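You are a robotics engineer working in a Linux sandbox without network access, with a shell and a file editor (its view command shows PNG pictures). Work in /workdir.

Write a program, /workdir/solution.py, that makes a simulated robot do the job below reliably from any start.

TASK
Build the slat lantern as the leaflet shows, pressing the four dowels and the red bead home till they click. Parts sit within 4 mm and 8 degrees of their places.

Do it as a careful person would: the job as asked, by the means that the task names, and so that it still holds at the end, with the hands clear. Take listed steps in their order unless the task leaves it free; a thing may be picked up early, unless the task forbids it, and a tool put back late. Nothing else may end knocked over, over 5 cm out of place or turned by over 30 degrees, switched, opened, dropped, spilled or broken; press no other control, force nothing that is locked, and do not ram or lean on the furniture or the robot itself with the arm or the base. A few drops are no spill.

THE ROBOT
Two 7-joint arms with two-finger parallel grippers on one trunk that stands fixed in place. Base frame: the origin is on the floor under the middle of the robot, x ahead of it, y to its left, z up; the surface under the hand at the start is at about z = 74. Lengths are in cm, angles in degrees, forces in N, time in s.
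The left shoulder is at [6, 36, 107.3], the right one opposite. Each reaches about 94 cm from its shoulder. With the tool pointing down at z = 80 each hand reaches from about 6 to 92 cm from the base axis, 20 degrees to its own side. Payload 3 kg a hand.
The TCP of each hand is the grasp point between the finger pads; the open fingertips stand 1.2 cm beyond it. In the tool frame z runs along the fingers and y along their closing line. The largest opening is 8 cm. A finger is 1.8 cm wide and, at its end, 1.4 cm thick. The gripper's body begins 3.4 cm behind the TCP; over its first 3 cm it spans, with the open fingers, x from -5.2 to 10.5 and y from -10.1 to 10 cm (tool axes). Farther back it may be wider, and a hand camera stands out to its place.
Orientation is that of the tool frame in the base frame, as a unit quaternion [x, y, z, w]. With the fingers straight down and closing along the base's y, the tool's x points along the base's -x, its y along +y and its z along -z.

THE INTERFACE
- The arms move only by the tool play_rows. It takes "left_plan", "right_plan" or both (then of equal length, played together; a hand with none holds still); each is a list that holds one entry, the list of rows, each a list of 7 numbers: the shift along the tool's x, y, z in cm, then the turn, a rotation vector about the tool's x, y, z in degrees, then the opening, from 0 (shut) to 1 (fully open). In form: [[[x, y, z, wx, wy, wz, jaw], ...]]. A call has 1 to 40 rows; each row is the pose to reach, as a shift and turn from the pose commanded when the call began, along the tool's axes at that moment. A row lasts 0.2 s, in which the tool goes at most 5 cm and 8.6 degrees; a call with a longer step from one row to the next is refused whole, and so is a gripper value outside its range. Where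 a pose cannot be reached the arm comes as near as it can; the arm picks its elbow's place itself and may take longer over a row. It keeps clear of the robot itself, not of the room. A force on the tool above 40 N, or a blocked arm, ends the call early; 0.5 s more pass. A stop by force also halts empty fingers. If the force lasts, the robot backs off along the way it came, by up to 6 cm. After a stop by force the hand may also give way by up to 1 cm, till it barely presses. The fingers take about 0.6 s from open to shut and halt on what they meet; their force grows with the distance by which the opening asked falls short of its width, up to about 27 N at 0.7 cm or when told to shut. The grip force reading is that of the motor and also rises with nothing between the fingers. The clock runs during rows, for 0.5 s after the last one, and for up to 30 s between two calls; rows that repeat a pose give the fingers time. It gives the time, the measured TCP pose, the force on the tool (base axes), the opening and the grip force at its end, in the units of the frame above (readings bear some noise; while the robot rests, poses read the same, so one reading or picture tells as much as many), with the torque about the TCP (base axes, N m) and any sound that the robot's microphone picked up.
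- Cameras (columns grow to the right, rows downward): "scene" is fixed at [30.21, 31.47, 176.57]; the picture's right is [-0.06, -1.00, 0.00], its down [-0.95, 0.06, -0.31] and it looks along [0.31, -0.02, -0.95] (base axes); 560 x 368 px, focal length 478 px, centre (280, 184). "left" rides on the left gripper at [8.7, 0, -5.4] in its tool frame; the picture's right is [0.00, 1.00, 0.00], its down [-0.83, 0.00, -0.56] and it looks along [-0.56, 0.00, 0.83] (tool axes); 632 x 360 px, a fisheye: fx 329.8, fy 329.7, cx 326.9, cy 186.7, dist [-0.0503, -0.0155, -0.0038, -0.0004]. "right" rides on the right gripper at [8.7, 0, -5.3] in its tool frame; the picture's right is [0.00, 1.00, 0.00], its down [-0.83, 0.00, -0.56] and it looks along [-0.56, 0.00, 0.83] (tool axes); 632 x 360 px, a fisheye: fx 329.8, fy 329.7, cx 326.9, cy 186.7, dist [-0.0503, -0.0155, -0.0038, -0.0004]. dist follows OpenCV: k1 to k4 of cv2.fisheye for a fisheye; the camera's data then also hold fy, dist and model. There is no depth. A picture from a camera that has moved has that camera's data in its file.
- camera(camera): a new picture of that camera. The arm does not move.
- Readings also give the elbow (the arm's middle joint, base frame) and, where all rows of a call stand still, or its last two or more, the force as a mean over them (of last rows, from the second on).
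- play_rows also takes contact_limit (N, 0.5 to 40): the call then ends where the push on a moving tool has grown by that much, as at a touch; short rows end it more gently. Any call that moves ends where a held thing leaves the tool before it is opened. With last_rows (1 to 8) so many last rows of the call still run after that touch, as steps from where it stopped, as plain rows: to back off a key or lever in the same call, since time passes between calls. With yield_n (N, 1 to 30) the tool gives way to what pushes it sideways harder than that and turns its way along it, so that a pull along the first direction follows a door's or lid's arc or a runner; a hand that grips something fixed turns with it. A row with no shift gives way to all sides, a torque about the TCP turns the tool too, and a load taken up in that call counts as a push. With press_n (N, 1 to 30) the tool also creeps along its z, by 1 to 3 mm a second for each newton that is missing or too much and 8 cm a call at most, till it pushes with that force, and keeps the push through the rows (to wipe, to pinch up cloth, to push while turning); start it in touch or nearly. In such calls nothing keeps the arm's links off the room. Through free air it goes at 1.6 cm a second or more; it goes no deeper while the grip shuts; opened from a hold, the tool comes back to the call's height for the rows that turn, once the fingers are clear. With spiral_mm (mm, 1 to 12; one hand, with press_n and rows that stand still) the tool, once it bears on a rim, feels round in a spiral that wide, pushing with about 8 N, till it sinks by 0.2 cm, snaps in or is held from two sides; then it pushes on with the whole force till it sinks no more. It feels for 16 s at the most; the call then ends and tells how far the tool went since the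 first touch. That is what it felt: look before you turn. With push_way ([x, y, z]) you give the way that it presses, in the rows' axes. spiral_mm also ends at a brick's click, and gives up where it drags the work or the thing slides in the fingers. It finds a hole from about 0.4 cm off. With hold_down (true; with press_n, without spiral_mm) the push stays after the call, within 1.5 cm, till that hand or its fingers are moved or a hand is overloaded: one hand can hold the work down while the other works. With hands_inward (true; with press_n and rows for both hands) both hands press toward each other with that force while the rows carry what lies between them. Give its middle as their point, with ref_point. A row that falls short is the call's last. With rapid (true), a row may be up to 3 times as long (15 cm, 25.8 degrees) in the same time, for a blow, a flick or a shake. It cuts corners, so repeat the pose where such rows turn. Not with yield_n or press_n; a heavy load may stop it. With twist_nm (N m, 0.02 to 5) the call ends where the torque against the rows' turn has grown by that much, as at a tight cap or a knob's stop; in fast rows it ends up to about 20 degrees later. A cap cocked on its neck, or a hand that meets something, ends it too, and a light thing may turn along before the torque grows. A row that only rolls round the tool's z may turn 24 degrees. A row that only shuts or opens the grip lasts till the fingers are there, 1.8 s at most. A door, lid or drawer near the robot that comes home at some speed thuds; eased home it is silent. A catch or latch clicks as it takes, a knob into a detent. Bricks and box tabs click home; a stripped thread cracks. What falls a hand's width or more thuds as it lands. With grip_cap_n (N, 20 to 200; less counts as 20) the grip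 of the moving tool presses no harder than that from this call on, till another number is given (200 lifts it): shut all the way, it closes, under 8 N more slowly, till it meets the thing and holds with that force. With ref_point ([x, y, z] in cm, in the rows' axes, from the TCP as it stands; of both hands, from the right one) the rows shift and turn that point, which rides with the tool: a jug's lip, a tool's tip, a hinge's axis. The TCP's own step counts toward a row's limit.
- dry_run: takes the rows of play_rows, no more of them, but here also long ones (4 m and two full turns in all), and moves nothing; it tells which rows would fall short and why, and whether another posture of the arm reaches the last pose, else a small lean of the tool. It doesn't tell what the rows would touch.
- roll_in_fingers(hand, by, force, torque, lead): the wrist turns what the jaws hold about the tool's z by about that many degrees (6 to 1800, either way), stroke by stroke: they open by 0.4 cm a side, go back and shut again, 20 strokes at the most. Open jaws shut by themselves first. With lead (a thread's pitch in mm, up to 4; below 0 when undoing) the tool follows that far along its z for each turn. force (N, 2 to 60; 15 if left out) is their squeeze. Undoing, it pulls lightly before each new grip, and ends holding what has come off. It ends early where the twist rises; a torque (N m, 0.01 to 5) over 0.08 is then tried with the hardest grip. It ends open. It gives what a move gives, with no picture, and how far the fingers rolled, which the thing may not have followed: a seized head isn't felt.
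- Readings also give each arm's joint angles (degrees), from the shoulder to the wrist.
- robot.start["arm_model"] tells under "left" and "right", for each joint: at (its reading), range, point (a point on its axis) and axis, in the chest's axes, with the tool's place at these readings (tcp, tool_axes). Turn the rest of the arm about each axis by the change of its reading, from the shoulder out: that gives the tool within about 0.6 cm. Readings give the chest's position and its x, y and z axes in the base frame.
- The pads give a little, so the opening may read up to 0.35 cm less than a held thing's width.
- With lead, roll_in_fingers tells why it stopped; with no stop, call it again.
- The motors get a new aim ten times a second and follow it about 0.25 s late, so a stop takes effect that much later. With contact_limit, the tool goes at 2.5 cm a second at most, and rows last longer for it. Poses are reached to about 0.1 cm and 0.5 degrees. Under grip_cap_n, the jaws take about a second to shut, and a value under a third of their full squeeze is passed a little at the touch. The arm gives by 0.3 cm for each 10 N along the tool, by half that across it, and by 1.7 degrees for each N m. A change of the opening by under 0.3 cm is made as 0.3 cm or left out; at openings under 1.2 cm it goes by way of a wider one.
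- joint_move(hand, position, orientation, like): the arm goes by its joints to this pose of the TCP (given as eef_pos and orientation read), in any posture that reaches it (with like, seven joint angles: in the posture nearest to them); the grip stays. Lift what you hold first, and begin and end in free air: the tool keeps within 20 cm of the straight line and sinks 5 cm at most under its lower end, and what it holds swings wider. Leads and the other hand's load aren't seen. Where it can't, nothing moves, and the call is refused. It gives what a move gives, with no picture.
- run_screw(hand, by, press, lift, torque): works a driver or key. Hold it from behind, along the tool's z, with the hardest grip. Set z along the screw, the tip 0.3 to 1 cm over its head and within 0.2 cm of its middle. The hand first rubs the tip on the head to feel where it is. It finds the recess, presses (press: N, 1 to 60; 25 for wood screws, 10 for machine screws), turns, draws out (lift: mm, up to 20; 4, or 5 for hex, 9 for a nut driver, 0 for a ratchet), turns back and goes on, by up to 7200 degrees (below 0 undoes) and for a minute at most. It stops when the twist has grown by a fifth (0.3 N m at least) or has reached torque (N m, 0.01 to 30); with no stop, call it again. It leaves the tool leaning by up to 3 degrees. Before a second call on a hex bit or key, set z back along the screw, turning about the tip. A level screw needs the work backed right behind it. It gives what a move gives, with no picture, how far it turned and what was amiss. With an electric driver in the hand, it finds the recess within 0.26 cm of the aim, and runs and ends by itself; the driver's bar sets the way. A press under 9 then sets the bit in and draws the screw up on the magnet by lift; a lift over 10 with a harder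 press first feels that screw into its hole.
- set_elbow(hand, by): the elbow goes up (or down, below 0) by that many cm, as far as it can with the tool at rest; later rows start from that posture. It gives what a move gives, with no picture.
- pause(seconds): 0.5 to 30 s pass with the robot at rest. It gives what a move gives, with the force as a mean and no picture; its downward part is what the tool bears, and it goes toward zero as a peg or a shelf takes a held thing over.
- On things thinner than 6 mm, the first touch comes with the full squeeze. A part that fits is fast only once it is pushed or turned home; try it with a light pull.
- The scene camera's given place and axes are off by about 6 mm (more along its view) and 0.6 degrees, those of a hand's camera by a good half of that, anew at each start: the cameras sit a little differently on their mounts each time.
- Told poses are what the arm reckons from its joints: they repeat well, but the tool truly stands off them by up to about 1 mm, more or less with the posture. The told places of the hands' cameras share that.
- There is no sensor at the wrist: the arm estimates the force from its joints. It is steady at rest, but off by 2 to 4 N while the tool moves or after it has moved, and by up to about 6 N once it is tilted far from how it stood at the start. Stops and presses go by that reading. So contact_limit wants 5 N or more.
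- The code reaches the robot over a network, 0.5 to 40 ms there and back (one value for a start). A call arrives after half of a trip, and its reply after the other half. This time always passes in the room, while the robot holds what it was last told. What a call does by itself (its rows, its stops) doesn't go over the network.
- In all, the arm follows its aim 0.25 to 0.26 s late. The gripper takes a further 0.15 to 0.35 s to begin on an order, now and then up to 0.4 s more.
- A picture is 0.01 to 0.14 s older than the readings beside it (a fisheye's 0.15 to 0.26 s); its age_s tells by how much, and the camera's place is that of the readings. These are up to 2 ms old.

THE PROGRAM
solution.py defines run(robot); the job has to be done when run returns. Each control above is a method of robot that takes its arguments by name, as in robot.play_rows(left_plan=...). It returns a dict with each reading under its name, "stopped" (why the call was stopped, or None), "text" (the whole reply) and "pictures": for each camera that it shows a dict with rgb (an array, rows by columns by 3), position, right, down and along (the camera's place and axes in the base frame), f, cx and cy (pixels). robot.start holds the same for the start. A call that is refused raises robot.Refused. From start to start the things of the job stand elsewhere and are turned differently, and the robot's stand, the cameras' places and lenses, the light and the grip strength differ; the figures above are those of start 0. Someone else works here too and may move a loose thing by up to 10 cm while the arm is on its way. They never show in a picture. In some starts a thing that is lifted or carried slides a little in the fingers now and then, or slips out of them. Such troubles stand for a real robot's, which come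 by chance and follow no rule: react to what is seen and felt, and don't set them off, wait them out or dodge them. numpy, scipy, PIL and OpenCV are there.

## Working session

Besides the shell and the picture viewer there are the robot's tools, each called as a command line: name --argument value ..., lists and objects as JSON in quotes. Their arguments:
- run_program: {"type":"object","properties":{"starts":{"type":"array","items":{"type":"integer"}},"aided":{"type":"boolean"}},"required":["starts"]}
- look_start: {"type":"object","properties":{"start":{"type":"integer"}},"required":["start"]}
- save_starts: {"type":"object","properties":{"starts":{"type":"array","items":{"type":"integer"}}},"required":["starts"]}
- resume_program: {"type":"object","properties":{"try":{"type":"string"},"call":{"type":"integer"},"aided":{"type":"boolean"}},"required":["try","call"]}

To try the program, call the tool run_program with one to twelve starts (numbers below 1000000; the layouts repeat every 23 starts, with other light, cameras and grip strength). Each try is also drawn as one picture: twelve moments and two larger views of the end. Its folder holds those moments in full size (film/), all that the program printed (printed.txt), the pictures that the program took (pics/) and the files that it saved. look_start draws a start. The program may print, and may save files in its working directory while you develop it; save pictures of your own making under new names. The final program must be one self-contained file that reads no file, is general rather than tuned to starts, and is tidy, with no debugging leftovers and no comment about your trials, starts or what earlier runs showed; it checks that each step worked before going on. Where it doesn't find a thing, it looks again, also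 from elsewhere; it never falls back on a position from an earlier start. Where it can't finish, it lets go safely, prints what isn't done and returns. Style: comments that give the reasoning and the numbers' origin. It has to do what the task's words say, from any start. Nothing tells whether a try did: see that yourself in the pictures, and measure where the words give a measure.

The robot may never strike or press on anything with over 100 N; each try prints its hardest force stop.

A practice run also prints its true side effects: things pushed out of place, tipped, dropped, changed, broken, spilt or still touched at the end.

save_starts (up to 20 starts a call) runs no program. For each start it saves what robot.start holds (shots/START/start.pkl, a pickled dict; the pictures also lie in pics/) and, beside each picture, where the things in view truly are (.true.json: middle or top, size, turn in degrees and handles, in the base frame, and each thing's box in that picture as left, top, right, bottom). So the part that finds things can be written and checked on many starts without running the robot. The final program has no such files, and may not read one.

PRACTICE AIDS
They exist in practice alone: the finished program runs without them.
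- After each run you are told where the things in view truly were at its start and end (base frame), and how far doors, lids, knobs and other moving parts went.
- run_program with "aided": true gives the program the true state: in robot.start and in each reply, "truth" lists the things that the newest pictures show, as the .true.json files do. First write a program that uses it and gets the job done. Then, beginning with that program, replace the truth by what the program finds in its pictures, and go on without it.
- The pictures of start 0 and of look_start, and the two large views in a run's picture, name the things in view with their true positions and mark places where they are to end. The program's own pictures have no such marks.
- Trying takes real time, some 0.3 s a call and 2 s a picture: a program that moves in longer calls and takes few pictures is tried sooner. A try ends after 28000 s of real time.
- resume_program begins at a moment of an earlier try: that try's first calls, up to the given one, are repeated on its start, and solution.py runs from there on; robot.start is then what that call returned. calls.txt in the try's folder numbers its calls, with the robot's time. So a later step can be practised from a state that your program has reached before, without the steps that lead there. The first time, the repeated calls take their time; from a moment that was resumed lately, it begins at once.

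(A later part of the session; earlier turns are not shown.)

```bash
cd /workdir && cat dev/parts/10_head.py dev/parts/20_shapes.py
```

```text
"""Builds the slat lantern of the leaflet.

The order is the leaflet's: tea light, shade, four dowels, five crosswise pairs of slats (red,
orange, yellow, green, blue), roof, bead. The left hand builds; the right hand fetches what lies
beyond the left one's reach and lends its camera for a second view.

Every part has a model of its shape. The models are fitted to the edges in the hands' pictures,
which gives the places of the parts on the table, in the fingers and on the lantern, and also the
small errors of the cameras' mounts. The same models, with those of the arms and the room, tell
which grips and ways are free.

Lengths are in cm, angles in degrees, forces in N; places are in the robot's base frame.
"""
import copy
import itertools
import re
from collections import namedtuple
from functools import cached_property, lru_cache

import cv2
import numpy as np
from scipy import ndimage
from scipy.spatial.transform import Rotation

# ---------------------------------------------------------------------------------------------
# Measures. The table's height is given; the parts were measured in calibrated close-ups.
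# ---------------------------------------------------------------------------------------------
TABLE = 74.0
BASE_SIDE, BASE_HIGH = 12.8, 2.4
RING_RADIUS, RING_HIGH = 2.5, 0.55
HOLE = 4.3  # the holes of base, slats and roof lie this far from the middle, along each side
SLAT_LONG, SLAT_WIDE, SLAT_HIGH = 11.2, 1.8, 1.5
DOWEL_RADIUS, DOWEL_LONG = 0.4, 10.2
DOWEL_SUNK = 1.45  # how deep a dowel that is home stands in the base
RACK_LONG, RACK_WIDE, RACK_HIGH = 15.2, 2.9, 2.35
RACK_PITCH, RACK_FLOOR = 4.0, 0.4
LIGHT_RADIUS, LIGHT_HIGH, FLAME_TOP = 1.88, 1.8, 3.5
SHADE_RADIUS, SHADE_HIGH = 2.9, 6.6
ROOF_SIDE, ROOF_HIGH = 11.2, 0.4
KNOB_RADIUS, KNOB_TOP, PIN_RADIUS, PIN_TOP = 1.2, 2.6, 0.25, 3.6
BEAD_RADIUS, BEAD_HIGH = 1.05, 2.0
LAYERS = ("red", "orange", "yellow", "green", "blue")

UP = np.array([0.0, 0.0, 1.0])
DOWN = np.diag([-1.0, 1.0, -1.0])  # the tool with its fingers down, its camera toward the robot


class Trouble(Exception):
    """A step that has not worked."""


def turn(axis, degrees):
    """The rotation matrix about "x", "y" or "z"."""
    c, s = np.cos(np.radians(degrees)), np.sin(np.radians(degrees))
    return np.array({"x": [[1, 0, 0], [0, c, -s], [0, s, c]],
                     "y": [[c, 0, s], [0, 1, 0], [-s, 0, c]],
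                     "z": [[c, -s, 0], [s, c, 0], [0, 0, 1]]}[axis])


def from_vector(degrees):
    return cv2.Rodrigues(np.radians(np.asarray(degrees, float)))[0]


def to_vector(rot):
    return Rotation.from_matrix(rot).as_rotvec(degrees=True)


def norm(v):
    return np.sqrt(np.einsum("...i,...i", v, v))


def cross(a, b):
    return a[..., [1, 2, 0]] * b[..., [2, 0, 1]] - a[..., [2, 0, 1]] * b[..., [1, 2, 0]]


def unit(v):
    return v / (norm(v)[..., None] + 1e-12)


def wrap(degrees, period=360.0):
    return (degrees + period / 2) % period - period / 2


def heading(v):
    return np.degrees(np.arctan2(v[1], v[0]))


def angle_between(a, b):
    return np.degrees(np.arccos(np.clip(np.dot(unit(a), unit(b)), -1, 1)))


class Pose:
    """A place and an orientation. a @ b is the pose b, given in the frame of a."""

    def __init__(self, pos=(0, 0, 0), rot=np.eye(3)):
        self.pos, self.rot = np.array(pos, float), np.array(rot, float)

    def __matmul__(self, other):
        return Pose(self.pos + self.rot @ other.pos, self.rot @ other.rot)

    def inverse(self):
        return Pose(-self.rot.T @ self.pos, self.rot.T)

    def outward(self, points):
        return np.asarray(points, float) @ self.rot.T + self.pos

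    def inward(self, points):
        return (np.asarray(points, float) - self.pos) @ self.rot

    def shifted(self, by):
        return Pose(self.pos + by, self.rot)

    def lifted(self, by):
        return self.shifted(UP * by)

    def close_to(self, other):
        return norm(self.pos - other.pos) < 0.4 and norm(to_vector(self.rot.T @ other.rot)) < 2

    @property
    def yaw(self):
        return heading(self.rot[:, 0])

    @property
    def tilt(self):
        return angle_between(self.rot[:, 2], UP)


def standing(x, y, yaw=0.0, z=TABLE):
    return Pose([x, y, z], turn("z", yaw))


def tool(pos, yaw=0.0, pitch=0.0):
    """A pose of the tool. A pitch about its closing line lowers the camera and tilts its view up."""
    return Pose(pos, turn("z", yaw) @ turn("y", -pitch) @ DOWN)


def frame(pos, z, x):
    """The pose with this z axis whose x axis lies toward x."""
    z = unit(z)
    x = unit(x - z * np.dot(x, z))
    return Pose(pos, np.array([x, cross(z, x), z]).T)


def swing(a, b):
    """The shortest turn, as a rotation vector, that takes the direction a to the direction b."""
    return unit(cross(a, b)) * angle_between(a, b)
# ---------------------------------------------------------------------------------------------
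# Shapes: every thing is a few convex solids
# ---------------------------------------------------------------------------------------------
def box_corners(low, high):
    return np.array(list(itertools.product(*zip(low, high))), float)


class Box:
    """A block between two corners. With a colour, its outline is looked for in pictures."""

    def __init__(self, low, high, colour=None):
        self.low, self.high = np.array(low, float), np.array(high, float)
        self.colour = colour
        self.corners = box_corners(low, high)

    def distance(self, points):
        over = np.maximum(self.low - points, points - self.high)
        return norm(np.maximum(over, 0)) + np.minimum(over.max(-1), 0)

    def crossing(self, eye, ways):
        """The stretch, as shares of each way from the eye, that lies within the solid."""
        ways = np.where(np.abs(ways) < 1e-9, 1e-9, ways)
        a, b = (self.low - eye) / ways, (self.high - eye) / ways
        return np.minimum(a, b).max(-1), np.maximum(a, b).min(-1)

    def ticks(self):
        """Marks along each axis, 0.5 cm apart, or wider on a large solid."""
        step = max(0.5, norm(self.high - self.low) / 22)
        return [np.linspace(a, b, int(np.ceil((b - a) / step)) + 1)
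                for a, b in zip(self.low, self.high)]

    @cached_property
    def skin(self):
        points = np.stack(np.meshgrid(*self.ticks()), -1).reshape(-1, 3)
        return points[self.distance(points) > -1e-6]


class Round(Box):
    """A convex body turned about z, from (height, radius) pairs; for distances, a cylinder."""

    def __init__(self, profile, colour=None):
        heights, radii = np.array(profile, float).T
        self.colour, self.radius = colour, radii.max()
        self.low = np.array([-self.radius, -self.radius, heights.min()])
        self.high = np.array([self.radius, self.radius, heights.max()])
        self.corners = np.vstack([circle(r, 48) + UP * z for z, r in profile])

    def distance(self, points):
        over = np.stack([norm(points[..., :2]) - self.radius,
                         np.maximum(self.low[2] - points[..., 2], points[..., 2] - self.high[2])], -1)
        return norm(np.maximum(over, 0)) + np.minimum(over.max(-1), 0)

    def crossing(self, eye, ways):
        enter, leave = Box.crossing(self, eye, ways)
        a, b = (ways[:, :2] ** 2).sum(1) + 1e-12, ways[:, :2] @ eye[:2]
        square = b * b - a * (eye[:2] @ eye[:2] - self.radius ** 2)
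        root = np.sqrt(np.maximum(square, 0))
        return np.maximum(enter, (-b - root) / a), np.minimum(leave, (-b + root) / a)

    @cached_property
    def skin(self):
        across, _, heights = self.ticks()
        return np.vstack([circle(self.radius, 3 * len(across)) + UP * z for z in heights])


def circle(radius, count):
    a = np.arange(count) * 2 * np.pi / count
    return np.stack([radius * np.cos(a), radius * np.sin(a), 0 * a], 1)


def block(long, wide, high, colour=None):
    return Box([-long / 2, -wide / 2, 0], [long / 2, wide / 2, high], colour)


def post(radius, low, high, colour=None):
    return Round([(low, radius), (high, radius)], colour)


# The solids of each kind of thing, about the middle of its foot. Dowel and bead have eased ends.
SOLIDS = {
    "base": [block(BASE_SIDE, BASE_SIDE, BASE_HIGH, "brown"),
             post(RING_RADIUS, BASE_HIGH, BASE_HIGH + RING_HIGH)],
    "tea light": [post(LIGHT_RADIUS, 0, LIGHT_HIGH),
                  post(LIGHT_RADIUS, LIGHT_HIGH - 0.01, LIGHT_HIGH, "white"),
                  post(0.35, LIGHT_HIGH, FLAME_TOP)],
    "shade": [post(SHADE_RADIUS, 0, SHADE_HIGH, "tint")],
    "rack": [block(RACK_LONG, RACK_WIDE, RACK_HIGH, "wood")],
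    "dowel": [Round([(0, 0.3), (0.1, DOWEL_RADIUS), (DOWEL_LONG - 0.1, DOWEL_RADIUS),
                     (DOWEL_LONG, 0.3)], "wood")],
    "roof": [block(ROOF_SIDE, ROOF_SIDE, ROOF_HIGH, "wood"),
             post(KNOB_RADIUS, ROOF_HIGH, KNOB_TOP), post(PIN_RADIUS, KNOB_TOP, PIN_TOP)],
    "bead": [Round([(0, 0.65), (0.2, 0.9), (0.5, 1.02), (1.0, BEAD_RADIUS), (1.4, 1.0),
                    (1.75, 0.82), (BEAD_HIGH, 0.45)], "red")],
    **{colour + " slat": [block(SLAT_LONG, SLAT_WIDE, SLAT_HIGH, colour)] for colour in LAYERS},
}


class Thing:
    """A part or a piece of the room, where it is believed to be."""

    def __init__(self, name, pose, solids=None):
        self.name, self.pose = name, pose
        self.solids = SOLIDS[name] if solids is None else solids
        self.low = np.min([s.low for s in self.solids], 0)
        self.high = np.max([s.high for s in self.solids], 0)
        self.bounds = np.vstack([box_corners(s.low, s.high) for s in self.solids])
        self.centre, self.kind = (self.low + self.high) / 2, name.split()[-1]

    @property
    def is_round(self):
        return isinstance(self.solids[0], Round)

    def at(self, pose):
        twin = copy.copy(self)
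        twin.pose = pose
        return twin

    @property
    def middle(self):
        return self.pose.outward(self.centre)

    def corners(self):
        return self.pose.outward(np.vstack([s.corners for s in self.solids]))

    def skin(self):
        """Points on the surface."""
        return self.pose.outward(np.vstack([s.skin for s in self.solids]))

    def distance(self, points):
        own = self.pose.inward(points)
        return np.min([s.distance(own) for s in self.solids], 0)

    def hides(self, eye, points, depth=0.25):
        """Which points lie at least depth behind the thing's surface, seen from the eye."""
        eye, hidden = self.pose.inward(eye), np.zeros(len(points), bool)
        ways = self.pose.inward(points) - eye
        for solid in self.solids:
            enter, leave = solid.crossing(eye, ways)
            hidden |= (np.minimum(leave, 1) - np.maximum(enter, 0)) * norm(ways) > depth
        return hidden


class Seated(Thing):
    """A part that sits on another thing, at a place in that one's frame, and moves with it."""

    def __init__(self, name, holder, place):
        self.holder, self.home = holder, True  # a push fit is not home till it has clicked
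        super().__init__(name, holder.pose @ place)

    @property
    def pose(self):
        return self.holder.pose @ self.place

    @pose.setter
    def pose(self, pose):
        self.place = self.holder.pose.inverse() @ pose


# The hand in the tool frame, from the given measures and from its outline as the other hand's
# camera sees it: body, the small box on its back, camera, camera's stalk, wrist, wrist's knob.
TIP = 1.2  # the fingertips stand this far beyond the TCP
HAND = Thing("hand", Pose(), [
    Box([-2.1, -10.15, -12.5], [2.1, 10.1, -3.4]), Box([-5.3, -1.8, -8.2], [-2, 1.8, -4.4]),
    Box([7.2, -1.7, -8.4], [11.1, 1.7, -4.9]), Box([2, -0.7, -10], [7.5, 0.7, -7]),
    post(4.5, -29, -9.5), Box([-3, 0, -15.5], [3, 9.2, -11])])


@lru_cache(maxsize=256)
def fingers(width, fat=0.0):
    """Both fingers at an opening: the pad's end, the slanting part and the thick root."""
    solids = []
    for half, inner, outer, back, front in ((0.9, 0.0, 1.4, -1.0, TIP), (1.0, 0.5, 2.1, -1.8, -0.9),
                                            (1.1, 0.7, 2.7, -3.5, -1.6)):
        for side in (1, -1):
            ys = sorted((side * (width / 2 + inner - fat), side * (width / 2 + outer + fat)))
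            solids.append(Box([-half - fat, ys[0], back], [half + fat, ys[1], front + fat]))
    return Thing("fingers", Pose(), solids)


LEAFLET_WIDE, LEAFLET_HIGH, LEAFLET_LEAN = 42.6, 30.3, 27.0  # an A3 board on a folded stand
TABLE_DEEP = 50.0
OWN_WIDE = 74.1  # farther than this from the table's left edge lies another kit, which is left alone
WALL_GAP = 3.15  # between the table's left edge and the wall


def leaflet(foot):
    half = LEAFLET_WIDE / 2
    return Thing("leaflet", foot @ Pose(rot=turn("y", LEAFLET_LEAN)),
                 [Box([0, -half, 0], [2, half, LEAFLET_HIGH])])


class Room:
    """All that is not a part, from the table's near left corner and the middle of the leaflet's foot."""

    def __init__(self, corner, foot):
        def piece(name, origin, low, high):
            return Thing(name, origin, [Box(low, high)])

        self.corner, self.foot, self.leaflet = corner, foot, leaflet(foot)
        half = LEAFLET_WIDE / 2
        self.table = piece("table", corner, [-0.5, -200, -10], [100, 0.5, 0])
        self.furniture = [
            self.table, self.leaflet, leaflet(corner @ Pose([31.2, -102.5, 0])),
            piece("stand", foot, [1, -half, 0], [19, half, 2]),
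            piece("stand", foot, [6, -half, 0], [19, half, 11]),
            piece("stand", foot, [12, -half, 0], [19, half, 22]),
            piece("wall", corner, [-120, WALL_GAP, -80], [100, 50, 150]),
            piece("wall", corner, [TABLE_DEEP + 1, -200, -80], [100, 50, 150]),
            piece("door frame", corner, [-2.2, WALL_GAP - 1.8, -80], [3.5, WALL_GAP, 150]),
            piece("door handle", corner, [-22, WALL_GAP - 7, 25.5], [-7, WALL_GAP, 30]),
            piece("other kit", corner, [4, -79, 0], [15.5, -OWN_WIDE, 3.3]),
            piece("other kit", corner, [18.5, -79, 0], [28.7, -OWN_WIDE, 5]),
            piece("other kit", corner, [2.5, -92, 0], [31, -82, 5]),
            piece("other kit", corner, [2.5, -140, 0], [31, -92, 10])]

    def on_table(self, points, inset=0.0):
        """Which points lie over the part of the table that belongs to this job."""
        own, behind = self.corner.inward(points), self.foot.inward(points)
        return ((own[..., 0] > inset) & (own[..., 0] < TABLE_DEEP - inset)
                & (own[..., 1] < -inset) & (own[..., 1] > inset - OWN_WIDE)
                & ((behind[..., 0] < -inset) | (np.abs(behind[..., 1]) > LEAFLET_WIDE / 2 + inset)))


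class Space:
    """What a hand has to keep clear of: loose things as points, large ones as solids."""

    def __init__(self, loose, large):
        self.things = [*loose, *large]
        self.skins = [t.skin() for t in loose]
        self.axes = np.array([t.pose.rot for t in self.things])
        shifts = np.array([t.pose.pos @ t.pose.rot for t in self.things])
        self.low, self.high = shifts + [t.low for t in self.things], shifts + [t.high for t in self.things]

    def touched(self, body, margin):
        """The things that a body comes nearer to than margin."""
        spread = body.pose.outward(body.bounds) @ self.axes
        near = ((spread.min(1) < self.high + margin) & (spread.max(1) > self.low - margin)).all(1)
        found = set()
        for i in np.flatnonzero(near):
            solid, points = (body, self.skins[i]) if i < len(self.skins) else (self.things[i], body.skin())
            own = solid.pose.inward(points)
            points = points[((own > solid.low - margin) & (own < solid.high + margin)).all(1)]
            if len(points) and solid.distance(points).min() < margin:
                found.add(self.things[i])
        return found
```

```bash
cd /workdir && cat dev/parts/30_vision.py dev/parts/40_arms.py
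```

```text
# ---------------------------------------------------------------------------------------------
# Pictures
# ---------------------------------------------------------------------------------------------
# Hue (degrees) and saturation of each material once the table has been balanced to grey. The
# ranges are wide enough for shaded sides and for highlights, where the red channel clips.
COLOURS = {"red": ((-20, 10), (0.42, 2)), "orange": ((12, 37), (0.59, 2)),
           "yellow": ((38, 70), (0.54, 2)), "green": ((105, 165), (0.28, 2)),
           "glass": ((90, 165), (0.17, 2)), "blue": ((205, 250), (0.24, 2)),
           "brown": ((7, 28), (0.22, 0.66)), "wood": ((25, 100), (0.13, 0.64)),
           "dull": ((-999, 999), (-1, 0.25))}


class Camera:
    """What is learnt about a hand's camera: its mount's error and its colour cast."""

    def __init__(self):
        self.mount = np.zeros(6)  # a shift and a turn, in the camera's own axes
        self.grey = None


def sample(image, pixels):
    """The image's values at pixels of any shape (..., 2); zero outside."""
    flat = np.asarray(pixels, np.float32).reshape(-1, 2)
    padded = np.vstack([flat, np.zeros((-len(flat) % 512, 2), np.float32)]).reshape(-1, 512, 2)
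    values = cv2.remap(image, padded, None, cv2.INTER_LINEAR).reshape(-1, *image.shape[2:])
    return values[:len(flat)].reshape(*np.shape(pixels)[:-1], *image.shape[2:])


class View:
    """A picture of a hand's fisheye camera. hands are the grippers, which may hide things."""

    def __init__(self, picture, camera, hands=()):
        self.camera, self.hands = camera, list(hands)
        self.rgb = cv2.GaussianBlur(picture["rgb"].astype(np.float32), (0, 0), 0.6)
        axes = np.array([picture["right"], picture["down"], picture["along"]], float).T
        self.told = Pose(picture["position"], Rotation.from_matrix(axes).as_matrix())
        self.focal = np.array([picture["f"], picture["fy"]])
        self.centre = np.array([picture["cx"], picture["cy"]])
        self.lens = np.array(picture["dist"], float)
        self.maps = {}
        if camera.grey is None:
            camera.grey = self.table_colour()

    @property
    def pose(self):
        mount = self.camera.mount
        return self.told @ Pose(mount[:3], from_vector(mount[3:]))

    def project(self, points):
        """The pixels of points, by OpenCV's fisheye model; far outside for those behind."""
        own = self.pose.inward(points)
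        off = norm(own[..., :2]) + 1e-9
        angle = np.arctan2(off, own[..., 2])
        bent = np.where(angle < 1.3, angle * np.polyval([*self.lens[::-1], 1], angle ** 2), 9.0)
        return self.centre + self.focal * own[..., :2] * (bent / off)[..., None]

    def shows(self, points, things=(), border=3):
        """Which points lie in the picture (within the lens' bright circle) and are not hidden."""
        pixels, eye = self.project(points), self.pose.pos
        size = np.array(self.rgb.shape[1::-1])
        seen = ((pixels > border) & (pixels < size - 1 - border)).all(-1)
        seen &= norm((pixels - self.centre) / self.focal) < 0.93
        for thing in [*self.hands, *things]:
            if seen.any():
                seen[seen] = ~thing.hides(eye, points[seen])
        return seen

    def table_colour(self):
        """The colour of the table, which fills most of a picture taken from high above it."""
        spots = np.mgrid[-14:15, -20:21, 0:1].reshape(3, -1).T.astype(float)
        ahead = self.told.rot[:, 2]
        spots += self.told.pos + ahead * (TABLE - self.told.pos[2]) / ahead[2]
        colours = sample(self.rgb, self.project(spots[self.shows(spots)]))
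        bright = colours.max(1)
        colours = colours[(colours.min(1) > 0.64 * bright) & (bright < 250) & (bright > 60)]
        return np.median(colours / colours[:, 1:2], 0).astype(np.float32)

    def colour(self, name):
        """How well each pixel has a colour, from 0 to 1. White and the glass's tint go by contrast alone."""
        if "hsv" not in self.maps:
            self.maps["hsv"] = cv2.cvtColor(self.rgb / self.camera.grey / 255, cv2.COLOR_RGB2HSV)
        if name not in self.maps:
            hue, strength, value = cv2.split(self.maps["hsv"])
            if name == "white":
                self.maps[name] = 4 * np.log(self.rgb[..., 1:].mean(-1) + 10)
            elif name == "tint":
                self.maps[name] = 3.5 * np.log((self.rgb[..., 1] + 10) / (self.rgb[..., 0] + 10))
            else:
                (h0, h1), (s0, s1) = COLOURS[name]
                hue = np.where(hue > 300, hue - 360, hue)
                self.maps[name] = (np.clip(np.minimum(hue - h0, h1 - hue) / 4 + 0.5, 0, 1)
                                   * np.clip(np.minimum(strength - s0, s1 - strength) / 0.08 + 0.5, 0, 1)
                                   * np.clip(value / 0.04 - 0.5, 0, 1)).astype(np.float32)
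        return self.maps[name]


# ---------------------------------------------------------------------------------------------
# Fitting a model to the edges in pictures
# ---------------------------------------------------------------------------------------------
def outline(solid, pose, view, spacing=5.0):
    """Points on a solid's outline, in its own frame, and the outline's outward normals in the picture."""
    eye = pose.inward(view.pose.pos)
    rays = unit(solid.corners - eye)
    ahead = unit(rays.mean(0))
    across = unit(cross(ahead, np.eye(3)[np.argmin(np.abs(ahead))]))
    flat = rays @ np.array([across, cross(ahead, across)]).T / np.maximum(rays @ ahead, 0.02)[:, None]
    ring = solid.corners[cv2.convexHull((flat * 1000).astype(np.float32), returnPoints=False)[:, 0]]
    ring = np.vstack([ring, ring[:1]])
    rays = unit(ring - eye)
    run = np.r_[0, np.cumsum(norm(np.diff(rays, axis=0)))] * view.focal[0]
    count = int(np.clip(run[-1] / spacing, 28, 160))
    marks = (np.arange(count) + 0.5) * run[-1] / count
    points, before, after = (np.stack([np.interp(marks + d, run, ring[:, i]) for i in range(3)], 1)
                             for d in (0, -1.5, 1.5))
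    here, back, forth = (view.project(pose.outward(p)) for p in (points, before, after))
    along = unit(forth - back)
    normals = np.stack([along[:, 1], -along[:, 0]], 1)
    inward = view.project(pose.outward(points + 0.01 * ((solid.low + solid.high) / 2 - points))) - here
    normals *= -np.sign((normals * inward).sum(1))[:, None]
    straight = (unit(forth - here) * unit(here - back)).sum(1) > 0.9  # corners are blurred away
    return points[straight], normals[straight]


class Edges:
    """Where a thing's outline is found in one view, within reach (cm) of where it is expected."""

    def __init__(self, thing, view, reach, others=()):
        self.thing, self.view = thing, view
        found = [self.search(s, reach, others) for s in thing.solids if s.colour]
        self.expected = sum(f[0] for f in found)
        self.points, self.normals, self.pixels = (np.vstack([f[i] for f in found]) for i in (1, 2, 3))

    def search(self, solid, reach, others):
        view, pose = self.view, self.thing.pose
        points, normals = outline(solid, pose, view)
        own = [s for s in self.thing.solids if s is not solid and s.low[2] >= solid.high[2] - 1e-6]
        hiding = [t for t in others if t is not self.thing]
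        seen = view.shows(pose.outward(points), hiding + ([Thing("rest", pose, own)] if own else []))
        points, normals = points[seen], normals[seen]
        if len(points) == 0:
            return 0, points, normals, normals
        places = pose.outward(points)
        pixels = view.project(places)
        span = np.clip(reach * view.focal[0] / norm(places - view.pose.pos), 2.0, 40.0)
        steps = np.arange(-np.ceil(span.max()) - 4, np.ceil(span.max()) + 4.1, 0.5)
        lines = pixels[:, None] + steps[:, None] * normals[:, None]
        # First the step from the thing's colour to another one, the nearest of equal ones.
        step = np.r_[np.ones(5), np.zeros(3), -np.ones(5)] / 5
        fall = ndimage.correlate1d(sample(view.colour(solid.colour), lines), step, axis=1, mode="nearest")
        fall *= fall >= ndimage.maximum_filter1d(fall, 7, axis=1)
        near = np.abs(steps) / span[:, None]
        best = np.argmax(np.where(near <= 1, np.minimum(fall, 1) * (1 - 0.35 * near), -1), 1)
        rows = np.arange(len(points))
        good = fall[rows, best] > 0.35
        # Then, to a fraction of a pixel, the steepest change of the picture itself next to it.
        side = np.stack([normals[:, 1], -normals[:, 0]], 1)[:, None]
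        rgb = sum(sample(view.rgb, lines + k * side) for k in (-1, 0, 1))
        slope = norm(ndimage.gaussian_filter1d(rgb, 1.3, axis=1, order=1))
        peak = np.argmax(np.where(np.abs(steps - steps[best][:, None]) <= 2.0, slope, -1), 1)
        a, b, c = (slope[rows, peak + k] for k in (-1, 0, 1))
        good &= (b >= a) & (b >= c)
        offset = steps[peak] + 0.25 * np.clip((a - c) / np.minimum(a - 2 * b + c, -1e-6), -1, 1)
        pixels = pixels + offset[:, None] * normals
        return len(points), points[good], normals[good], pixels[good]

    def errors(self):
        """How far, in pixels, the model's outline lies outside the edges found."""
        model = self.view.project(self.thing.pose.outward(self.points))
        return ((model - self.pixels) * self.normals).sum(1)


# How far a pose may be off, for its shifts and its turns about the thing's own axes (0: fixed).
ON_TABLE = (3, 3, 0, 0, 0, 30)
ROUND = (3, 3, 0, 0, 0, 0)
MOUNT = (0.3, 0.3, 0.5, 0.35, 0.35, 0.35)  # the given errors of a camera's mount


def adjust(edges, freedom, cameras=(), start=None):
    """Moves things (and cameras' mounts) so that the models' outlines lie on the edges.

    freedom gives for each thing how far it may be off the pose in start. Edges count as good to
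    half a pixel, and those far off count little.
    """
    things = list(freedom)
    start = start or {t: t.pose for t in things}
    scales = np.array([freedom[t] for t in things] + [MOUNT] * len(cameras), float).reshape(-1, 6)
    free = scales > 0
    now = np.zeros(scales.shape)
    for i, thing in enumerate(things):
        pivot = Pose(thing.centre)
        change = (start[thing] @ pivot).inverse() @ thing.pose @ pivot
        now[i] = np.r_[change.pos, to_vector(change.rot)]
    for i, camera in enumerate(cameras):
        now[len(things) + i] = camera.mount

    def errors(x):
        now[free] = x * scales[free]
        for thing, row in zip(things, now):
            thing.pose = (start[thing] @ Pose(thing.centre + row[:3], from_vector(row[3:]))
                          @ Pose(-thing.centre))
        for camera, row in zip(cameras, now[len(things):]):
            camera.mount = row.copy()
        return np.concatenate([e.errors() for e in edges]) / 0.5

    x = now[free] / scales[free]
    for _ in range(3):  # Gauss-Newton steps, each with its weights found by iteration
        off, step = errors(x), np.zeros(len(x))
        slopes = np.array([errors(x + d) - off for d in 0.001 * np.eye(len(x))]) / 0.001
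        for _ in range(12):
            # Edges count fully up to the typical error, so that a model that is far off is drawn in.
            left = off + step @ slopes
            soft = max(1.5, np.percentile(np.abs(left), 60)) if len(left) else 1.5
            weighted = slopes / (1 + (left / soft) ** 2)
            step = np.linalg.solve(weighted @ slopes.T + np.eye(len(x)), -weighted @ off - x)
        x = x + step
        if np.abs(step @ slopes).max(initial=0) < 1:
            break
    errors(x)


FOUND = 0.45  # the agreement from which a thing counts as found; a true fit gives 0.7 and more


def agreement(edges):
    """The share of the expected outline that was found within 1.5 pixels (or 0.6 mm, close up)."""
    hits = 0
    for e in edges:
        near = e.view.focal[0] * 0.06 / norm(e.thing.pose.outward(e.points) - e.view.pose.pos)
        hits += (np.abs(e.errors()) < np.maximum(near, 1.5)).sum()
    return hits / max(sum(e.expected for e in edges), 12)


def fit(thing, views, freedom, others=(), reaches=(0.8, 0.4, 0.2), riders=()):
    """Fits a thing, with parts seated on it, to views, searching ever closer; gives the agreement."""
    def edges(reach):
        return [Edges(t, view, reach, others) for t in (thing, *riders) for view in views]

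    start = {thing: thing.pose}
    for reach in reaches:
        found = edges(reach)
        if sum(len(e.points) for e in found) < 8:
            return 0.0
        adjust(found, {thing: freedom}, start=start)
    return agreement(edges(0.2))
# ---------------------------------------------------------------------------------------------
# The arms
# ---------------------------------------------------------------------------------------------
# From the arm's model: the wrist joint lies 20.7 behind the TCP and 8.8 off the tool's axis, on
# the shoulder's side. Upper arm and forearm span 71.9 when straight; at 71 the elbow still bends
# by 18 degrees.
WRIST_BACK, WRIST_OFF = 20.7, 8.8
UPPER_ARM, FOREARM, STRETCH = 32.66, 39.28, 71.0
# The last joint goes from -209 to 119. Near its ends the arm swings its elbow out, toward the wall.
ROLL_MIDDLE, ROLL_PLAY = -45.0, 140.0
LEAST_STEEP = np.cos(np.radians(50))  # leaning farther, the wrist nears the end of its bend and flips
# With the third joint near 90 degrees and the upper arm upright, the elbow flips out to the side.
TWIST_EASY, TWIST_MOST = 25.0, 50.0
ROW_TURN = 7.5  # of the 8.6 degrees that a row may turn


class Linkage:
    """An arm's joints, from its given model, in order to tell beforehand where its elbow will go."""

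    def __init__(self, start, side):
        model = start["arm_model"][side]
        chest = Pose(start["chest position"], np.array(start["chest axes"]).T)
        self.zero, self.limits = np.array(model["at"]), np.array(model["range"])
        self.points, self.axes = chest.outward(model["point"]), unit(np.array(model["axis"]) @ chest.rot.T)
        self.tool = chest @ Pose(model["tcp"], np.array(model["tool_axes"]).T)

    def chain(self, joints):
        """The tool's pose, and a point and the direction of each joint's axis."""
        link, points, axes = Pose(), [], []
        for point, axis, angle in zip(self.points, self.axes, joints - self.zero):
            points.append(link.outward(point))
            axes.append(link.rot @ axis)
            rot = from_vector(axis * angle)
            link = link @ Pose(point - rot @ point, rot)
        return link @ self.tool, np.array(points), np.array(axes)

    def rates(self, joints):
        """The tool's pose, and how it shifts and turns for a degree of each joint."""
        pose, points, axes = self.chain(joints)
        return pose, np.vstack([np.radians(cross(axes, pose.pos - points)).T, axes.T])

    def follow(self, joints, pose):
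        """The joints after a step to a pose near by.

        The robot takes the least change of the joints that gets it there, so that its elbow swings
        out by up to 10 cm as the hand turns; this tells the elbow's place to about 0.3 cm.
        """
        now, rates = self.rates(joints)
        return joints + np.linalg.pinv(rates) @ np.r_[pose.pos - now.pos, to_vector(pose.rot @ now.rot.T)]

    def swings(self, joints, sense):
        """Postures, 8 degrees apart, as the elbow swings one way round while the tool stays put."""
        pose, rates = self.rates(joints)
        last = sense * np.linalg.svd(rates)[2][-1]
        for _ in range(12):
            idle = np.linalg.svd(self.rates(joints)[1])[2][-1]
            last = idle * np.sign(idle @ last)
            joints = self.follow(self.follow(joints + 8 * last, pose), pose)
            yield joints

    def allows(self, joints):
        return ((joints > self.limits[:, 0] + 3) & (joints < self.limits[:, 1] - 3)).all()


class Arm:
    """One arm: its readings, its shape and its moves. load is what it holds, in the tool frame."""

    def __init__(self, robot, side):
        self.robot, self.side = robot, side
        self.sign = 1 if side == "left" else -1
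        self.shoulder = np.array([6.0, 36.0 * self.sign, 107.3])
        # Its rest is out of the other hand's way and, on the left, clear of the wall and the door.
        self.rest = tool([52, 34 if side == "left" else -42, TABLE + 29])
        self.camera, self.load, self.jaw, self.clicked = Camera(), None, 1.0, False
        # The wrist's housing stands out by 12.5 toward the other arm and by 5.8 on the outer side.
        # The forearm joins it on the inner side and fills out toward the elbow.
        inner, outer = -12.5 * self.sign, 5.8 * self.sign
        self.wrist_shape = Thing("wrist", Pose(), [post(5.4, *sorted((inner, outer)))])
        self.forearm_shape = Thing("forearm", Pose(), [
            Box([-5.5, min(inner, edge), start], [5.5, max(inner, edge), end])
            for edge, start, end in ((0, 3, 11), (outer / 2, 11, 17), (outer, 17, 28))])
        # The elbow's housing stands out by 13 on the outer side; it is given 2.5 to spare.
        self.elbow_shape = Thing("elbow", Pose(), [post(7, *sorted((0, 15.5 * self.sign)))])
        self.linkage = Linkage(robot.start, side)
        self.note(robot.start)

    def note(self, reply):
        def reading(name):
            return np.array(reply[f"{self.side}_{name}"], float)

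        self.pose = Pose(reading("eef_pos"), Rotation.from_quat(reading("orientation")).as_matrix())
        self.width, self.force = float(reading("width")), reading("wrist_force")
        self.joints = reading("joint angles")
        self.elbow = reading("elbow")  # DEV
        self.clicked |= bool(re.search(r"heard:.*(snap|click)", reply["text"]))
        self.text = reply["text"]  # DEV

    # --- geometry ---
    def roll(self, pose):
        """The last joint's angle at a pose, from the middle of its range."""
        return wrap(self.sign * heading(pose.inward(self.shoulder)) - ROLL_MIDDLE)

    def spare(self, pose):
        """How much farther the arm could stretch than it has to."""
        x, y, z = pose.inward(self.shoulder)
        return STRETCH - np.hypot(np.hypot(x, y) - WRIST_OFF, z + WRIST_BACK)

    def reaches(self, pose):
        return self.spare(pose) >= 0 and abs(self.roll(pose)) <= ROLL_PLAY and -pose.rot[2, 2] > LEAST_STEEP

    def drawn_in(self, pose):
        """The pose, shifted toward the shoulder as far as it takes to reach it."""
        while self.spare(pose) < 0:
            pose = pose.shifted(0.5 * unit((self.shoulder - pose.pos) * [1, 1, 0]))
        return pose

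    def usual_posture(self, pose):
        """Wrist and elbow at a pose, with the elbow up, and turned inward if the hand is far out."""
        toward = self.shoulder - [0, 15 * self.sign * (pose.pos[1] * self.sign > 40), 0]
        wrist = frame(pose.outward([0, 0, -WRIST_BACK]), pose.rot[:, 2], toward - pose.pos).outward([WRIST_OFF, 0, 0])
        span = norm(self.shoulder - wrist)
        rise = np.arccos(min((FOREARM ** 2 + span ** 2 - UPPER_ARM ** 2) / (2 * FOREARM * span), 1))
        return wrist, frame(wrist, toward - wrist, UP).outward(FOREARM * np.array([np.sin(rise), 0, np.cos(rise)]))

    def limbs(self, pose, joints=None):
        """Wrist and forearm at a pose; where the joints are known, the elbow as well."""
        if joints is None:
            (wrist, elbow), known = self.usual_posture(pose), []
        else:
            _, points, axes = self.linkage.chain(joints)
            wrist, elbow = points[5], points[3]
            hinge = axes[3] * np.sign(self.linkage.axes[3, 1])
            known = [self.elbow_shape.at(frame(elbow, hinge, UP))]
        across = cross(pose.rot[:, 2], wrist - pose.pos)
        return [self.wrist_shape.at(frame(wrist, across, pose.rot[:, 2])),
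                self.forearm_shape.at(frame(wrist, elbow - wrist, cross(across, elbow - wrist))), *known]

    def body(self):
        """The whole arm as it stands."""
        return [self.finger_pair(fat=0.3), HAND.at(self.pose), *self.limbs(self.pose, self.joints)]

    def finger_pair(self, pose=None, width=None, fat=0.0):
        width = self.width if width is None else width
        return fingers(round(width, 1), fat).at(pose or self.pose)

    def carried(self, pose=None):
        return self.load.at((pose or self.pose) @ self.load.pose)

    def line(self, start, goal, pace):
        """Poses from start to goal, pace apart, with half steps at both ends.

        The turn about the vertical goes the way round that the last joint allows.
        """
        leans = [swing(-UP, p.rot[:, 2]) for p in (start, goal)]
        yaws = []
        for pose, lean in zip((start, goal), leans):
            middle = heading(pose.pos - self.shoulder) + self.sign * ROLL_MIDDLE
            yaws.append(middle + wrap(heading((from_vector(-lean) @ pose.rot @ DOWN)[:, 0]) - middle))
        turned = abs(yaws[1] - yaws[0]) + norm(leans[1] - leans[0])
        count = int(np.ceil(max(norm(goal.pos - start.pos) / pace, turned / ROW_TURN, 1)))
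        shares = [*((np.arange(count) + 0.5) / count), 1.0]
        return [Pose(start.pos + s * (goal.pos - start.pos),
                     from_vector(leans[0] + s * (leans[1] - leans[0]))
                     @ turn("z", yaws[0] + s * (yaws[1] - yaws[0])) @ DOWN) for s in shares]

    # --- moves ---
    def play(self, poses, **options):
        """Goes through poses; gives the reason of a stop, or None.

        Rows are reckoned from the measured pose: in free air it is the commanded one, and after a
        stop or a press it is all that is known.
        """
        while poses:
            back, rows = self.pose.inverse(), []
            for pose in poses[:40]:
                step = back @ pose
                rows.append([*map(float, step.pos), *map(float, to_vector(step.rot)), self.jaw])
                if norm(rows[-1][3:6]) > 165:  # a rotation vector flips over at 180 degrees
                    break
            poses = poses[len(rows):]
            reply = self.robot.play_rows(**{self.side + "_plan": [rows]}, **options)
            self.note(reply)
            if reply["stopped"]:
                return reply["stopped"]
        return None

    def move(self, *goals, pace=3.5, settle=0, **options):
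        """Goes along straight lines; settle is a number of rows to stand still for at the end."""
        poses = [self.pose]
        for goal in goals:
            poses += self.line(poses[-1], goal, pace)
        return self.play(poses[1:] + poses[-1:] * settle, **options)

    def take_posture(self, joints):
        """Swings the elbow round while the hand stays where it is."""
        try:
            reply = self.robot.joint_move(
                hand=self.side, position=self.pose.pos.tolist(), like=joints.tolist(),
                orientation=Rotation.from_matrix(self.pose.rot).as_quat().tolist())
        except self.robot.Refused as refusal:
            return str(refusal)
        self.note(reply)
        trace("posture", self.joints, self.joints - joints, self.elbow)  # DEV
        return reply["stopped"]

    def set_fingers(self, width, **options):
        """Opens to a width; 0 shuts them."""
        self.jaw = float(np.clip(width / 8, 0, 1))
        self.play([self.pose] * 3, **options)

    def picture(self):
        return self.robot.camera(camera=self.side)["pictures"][self.side]
```

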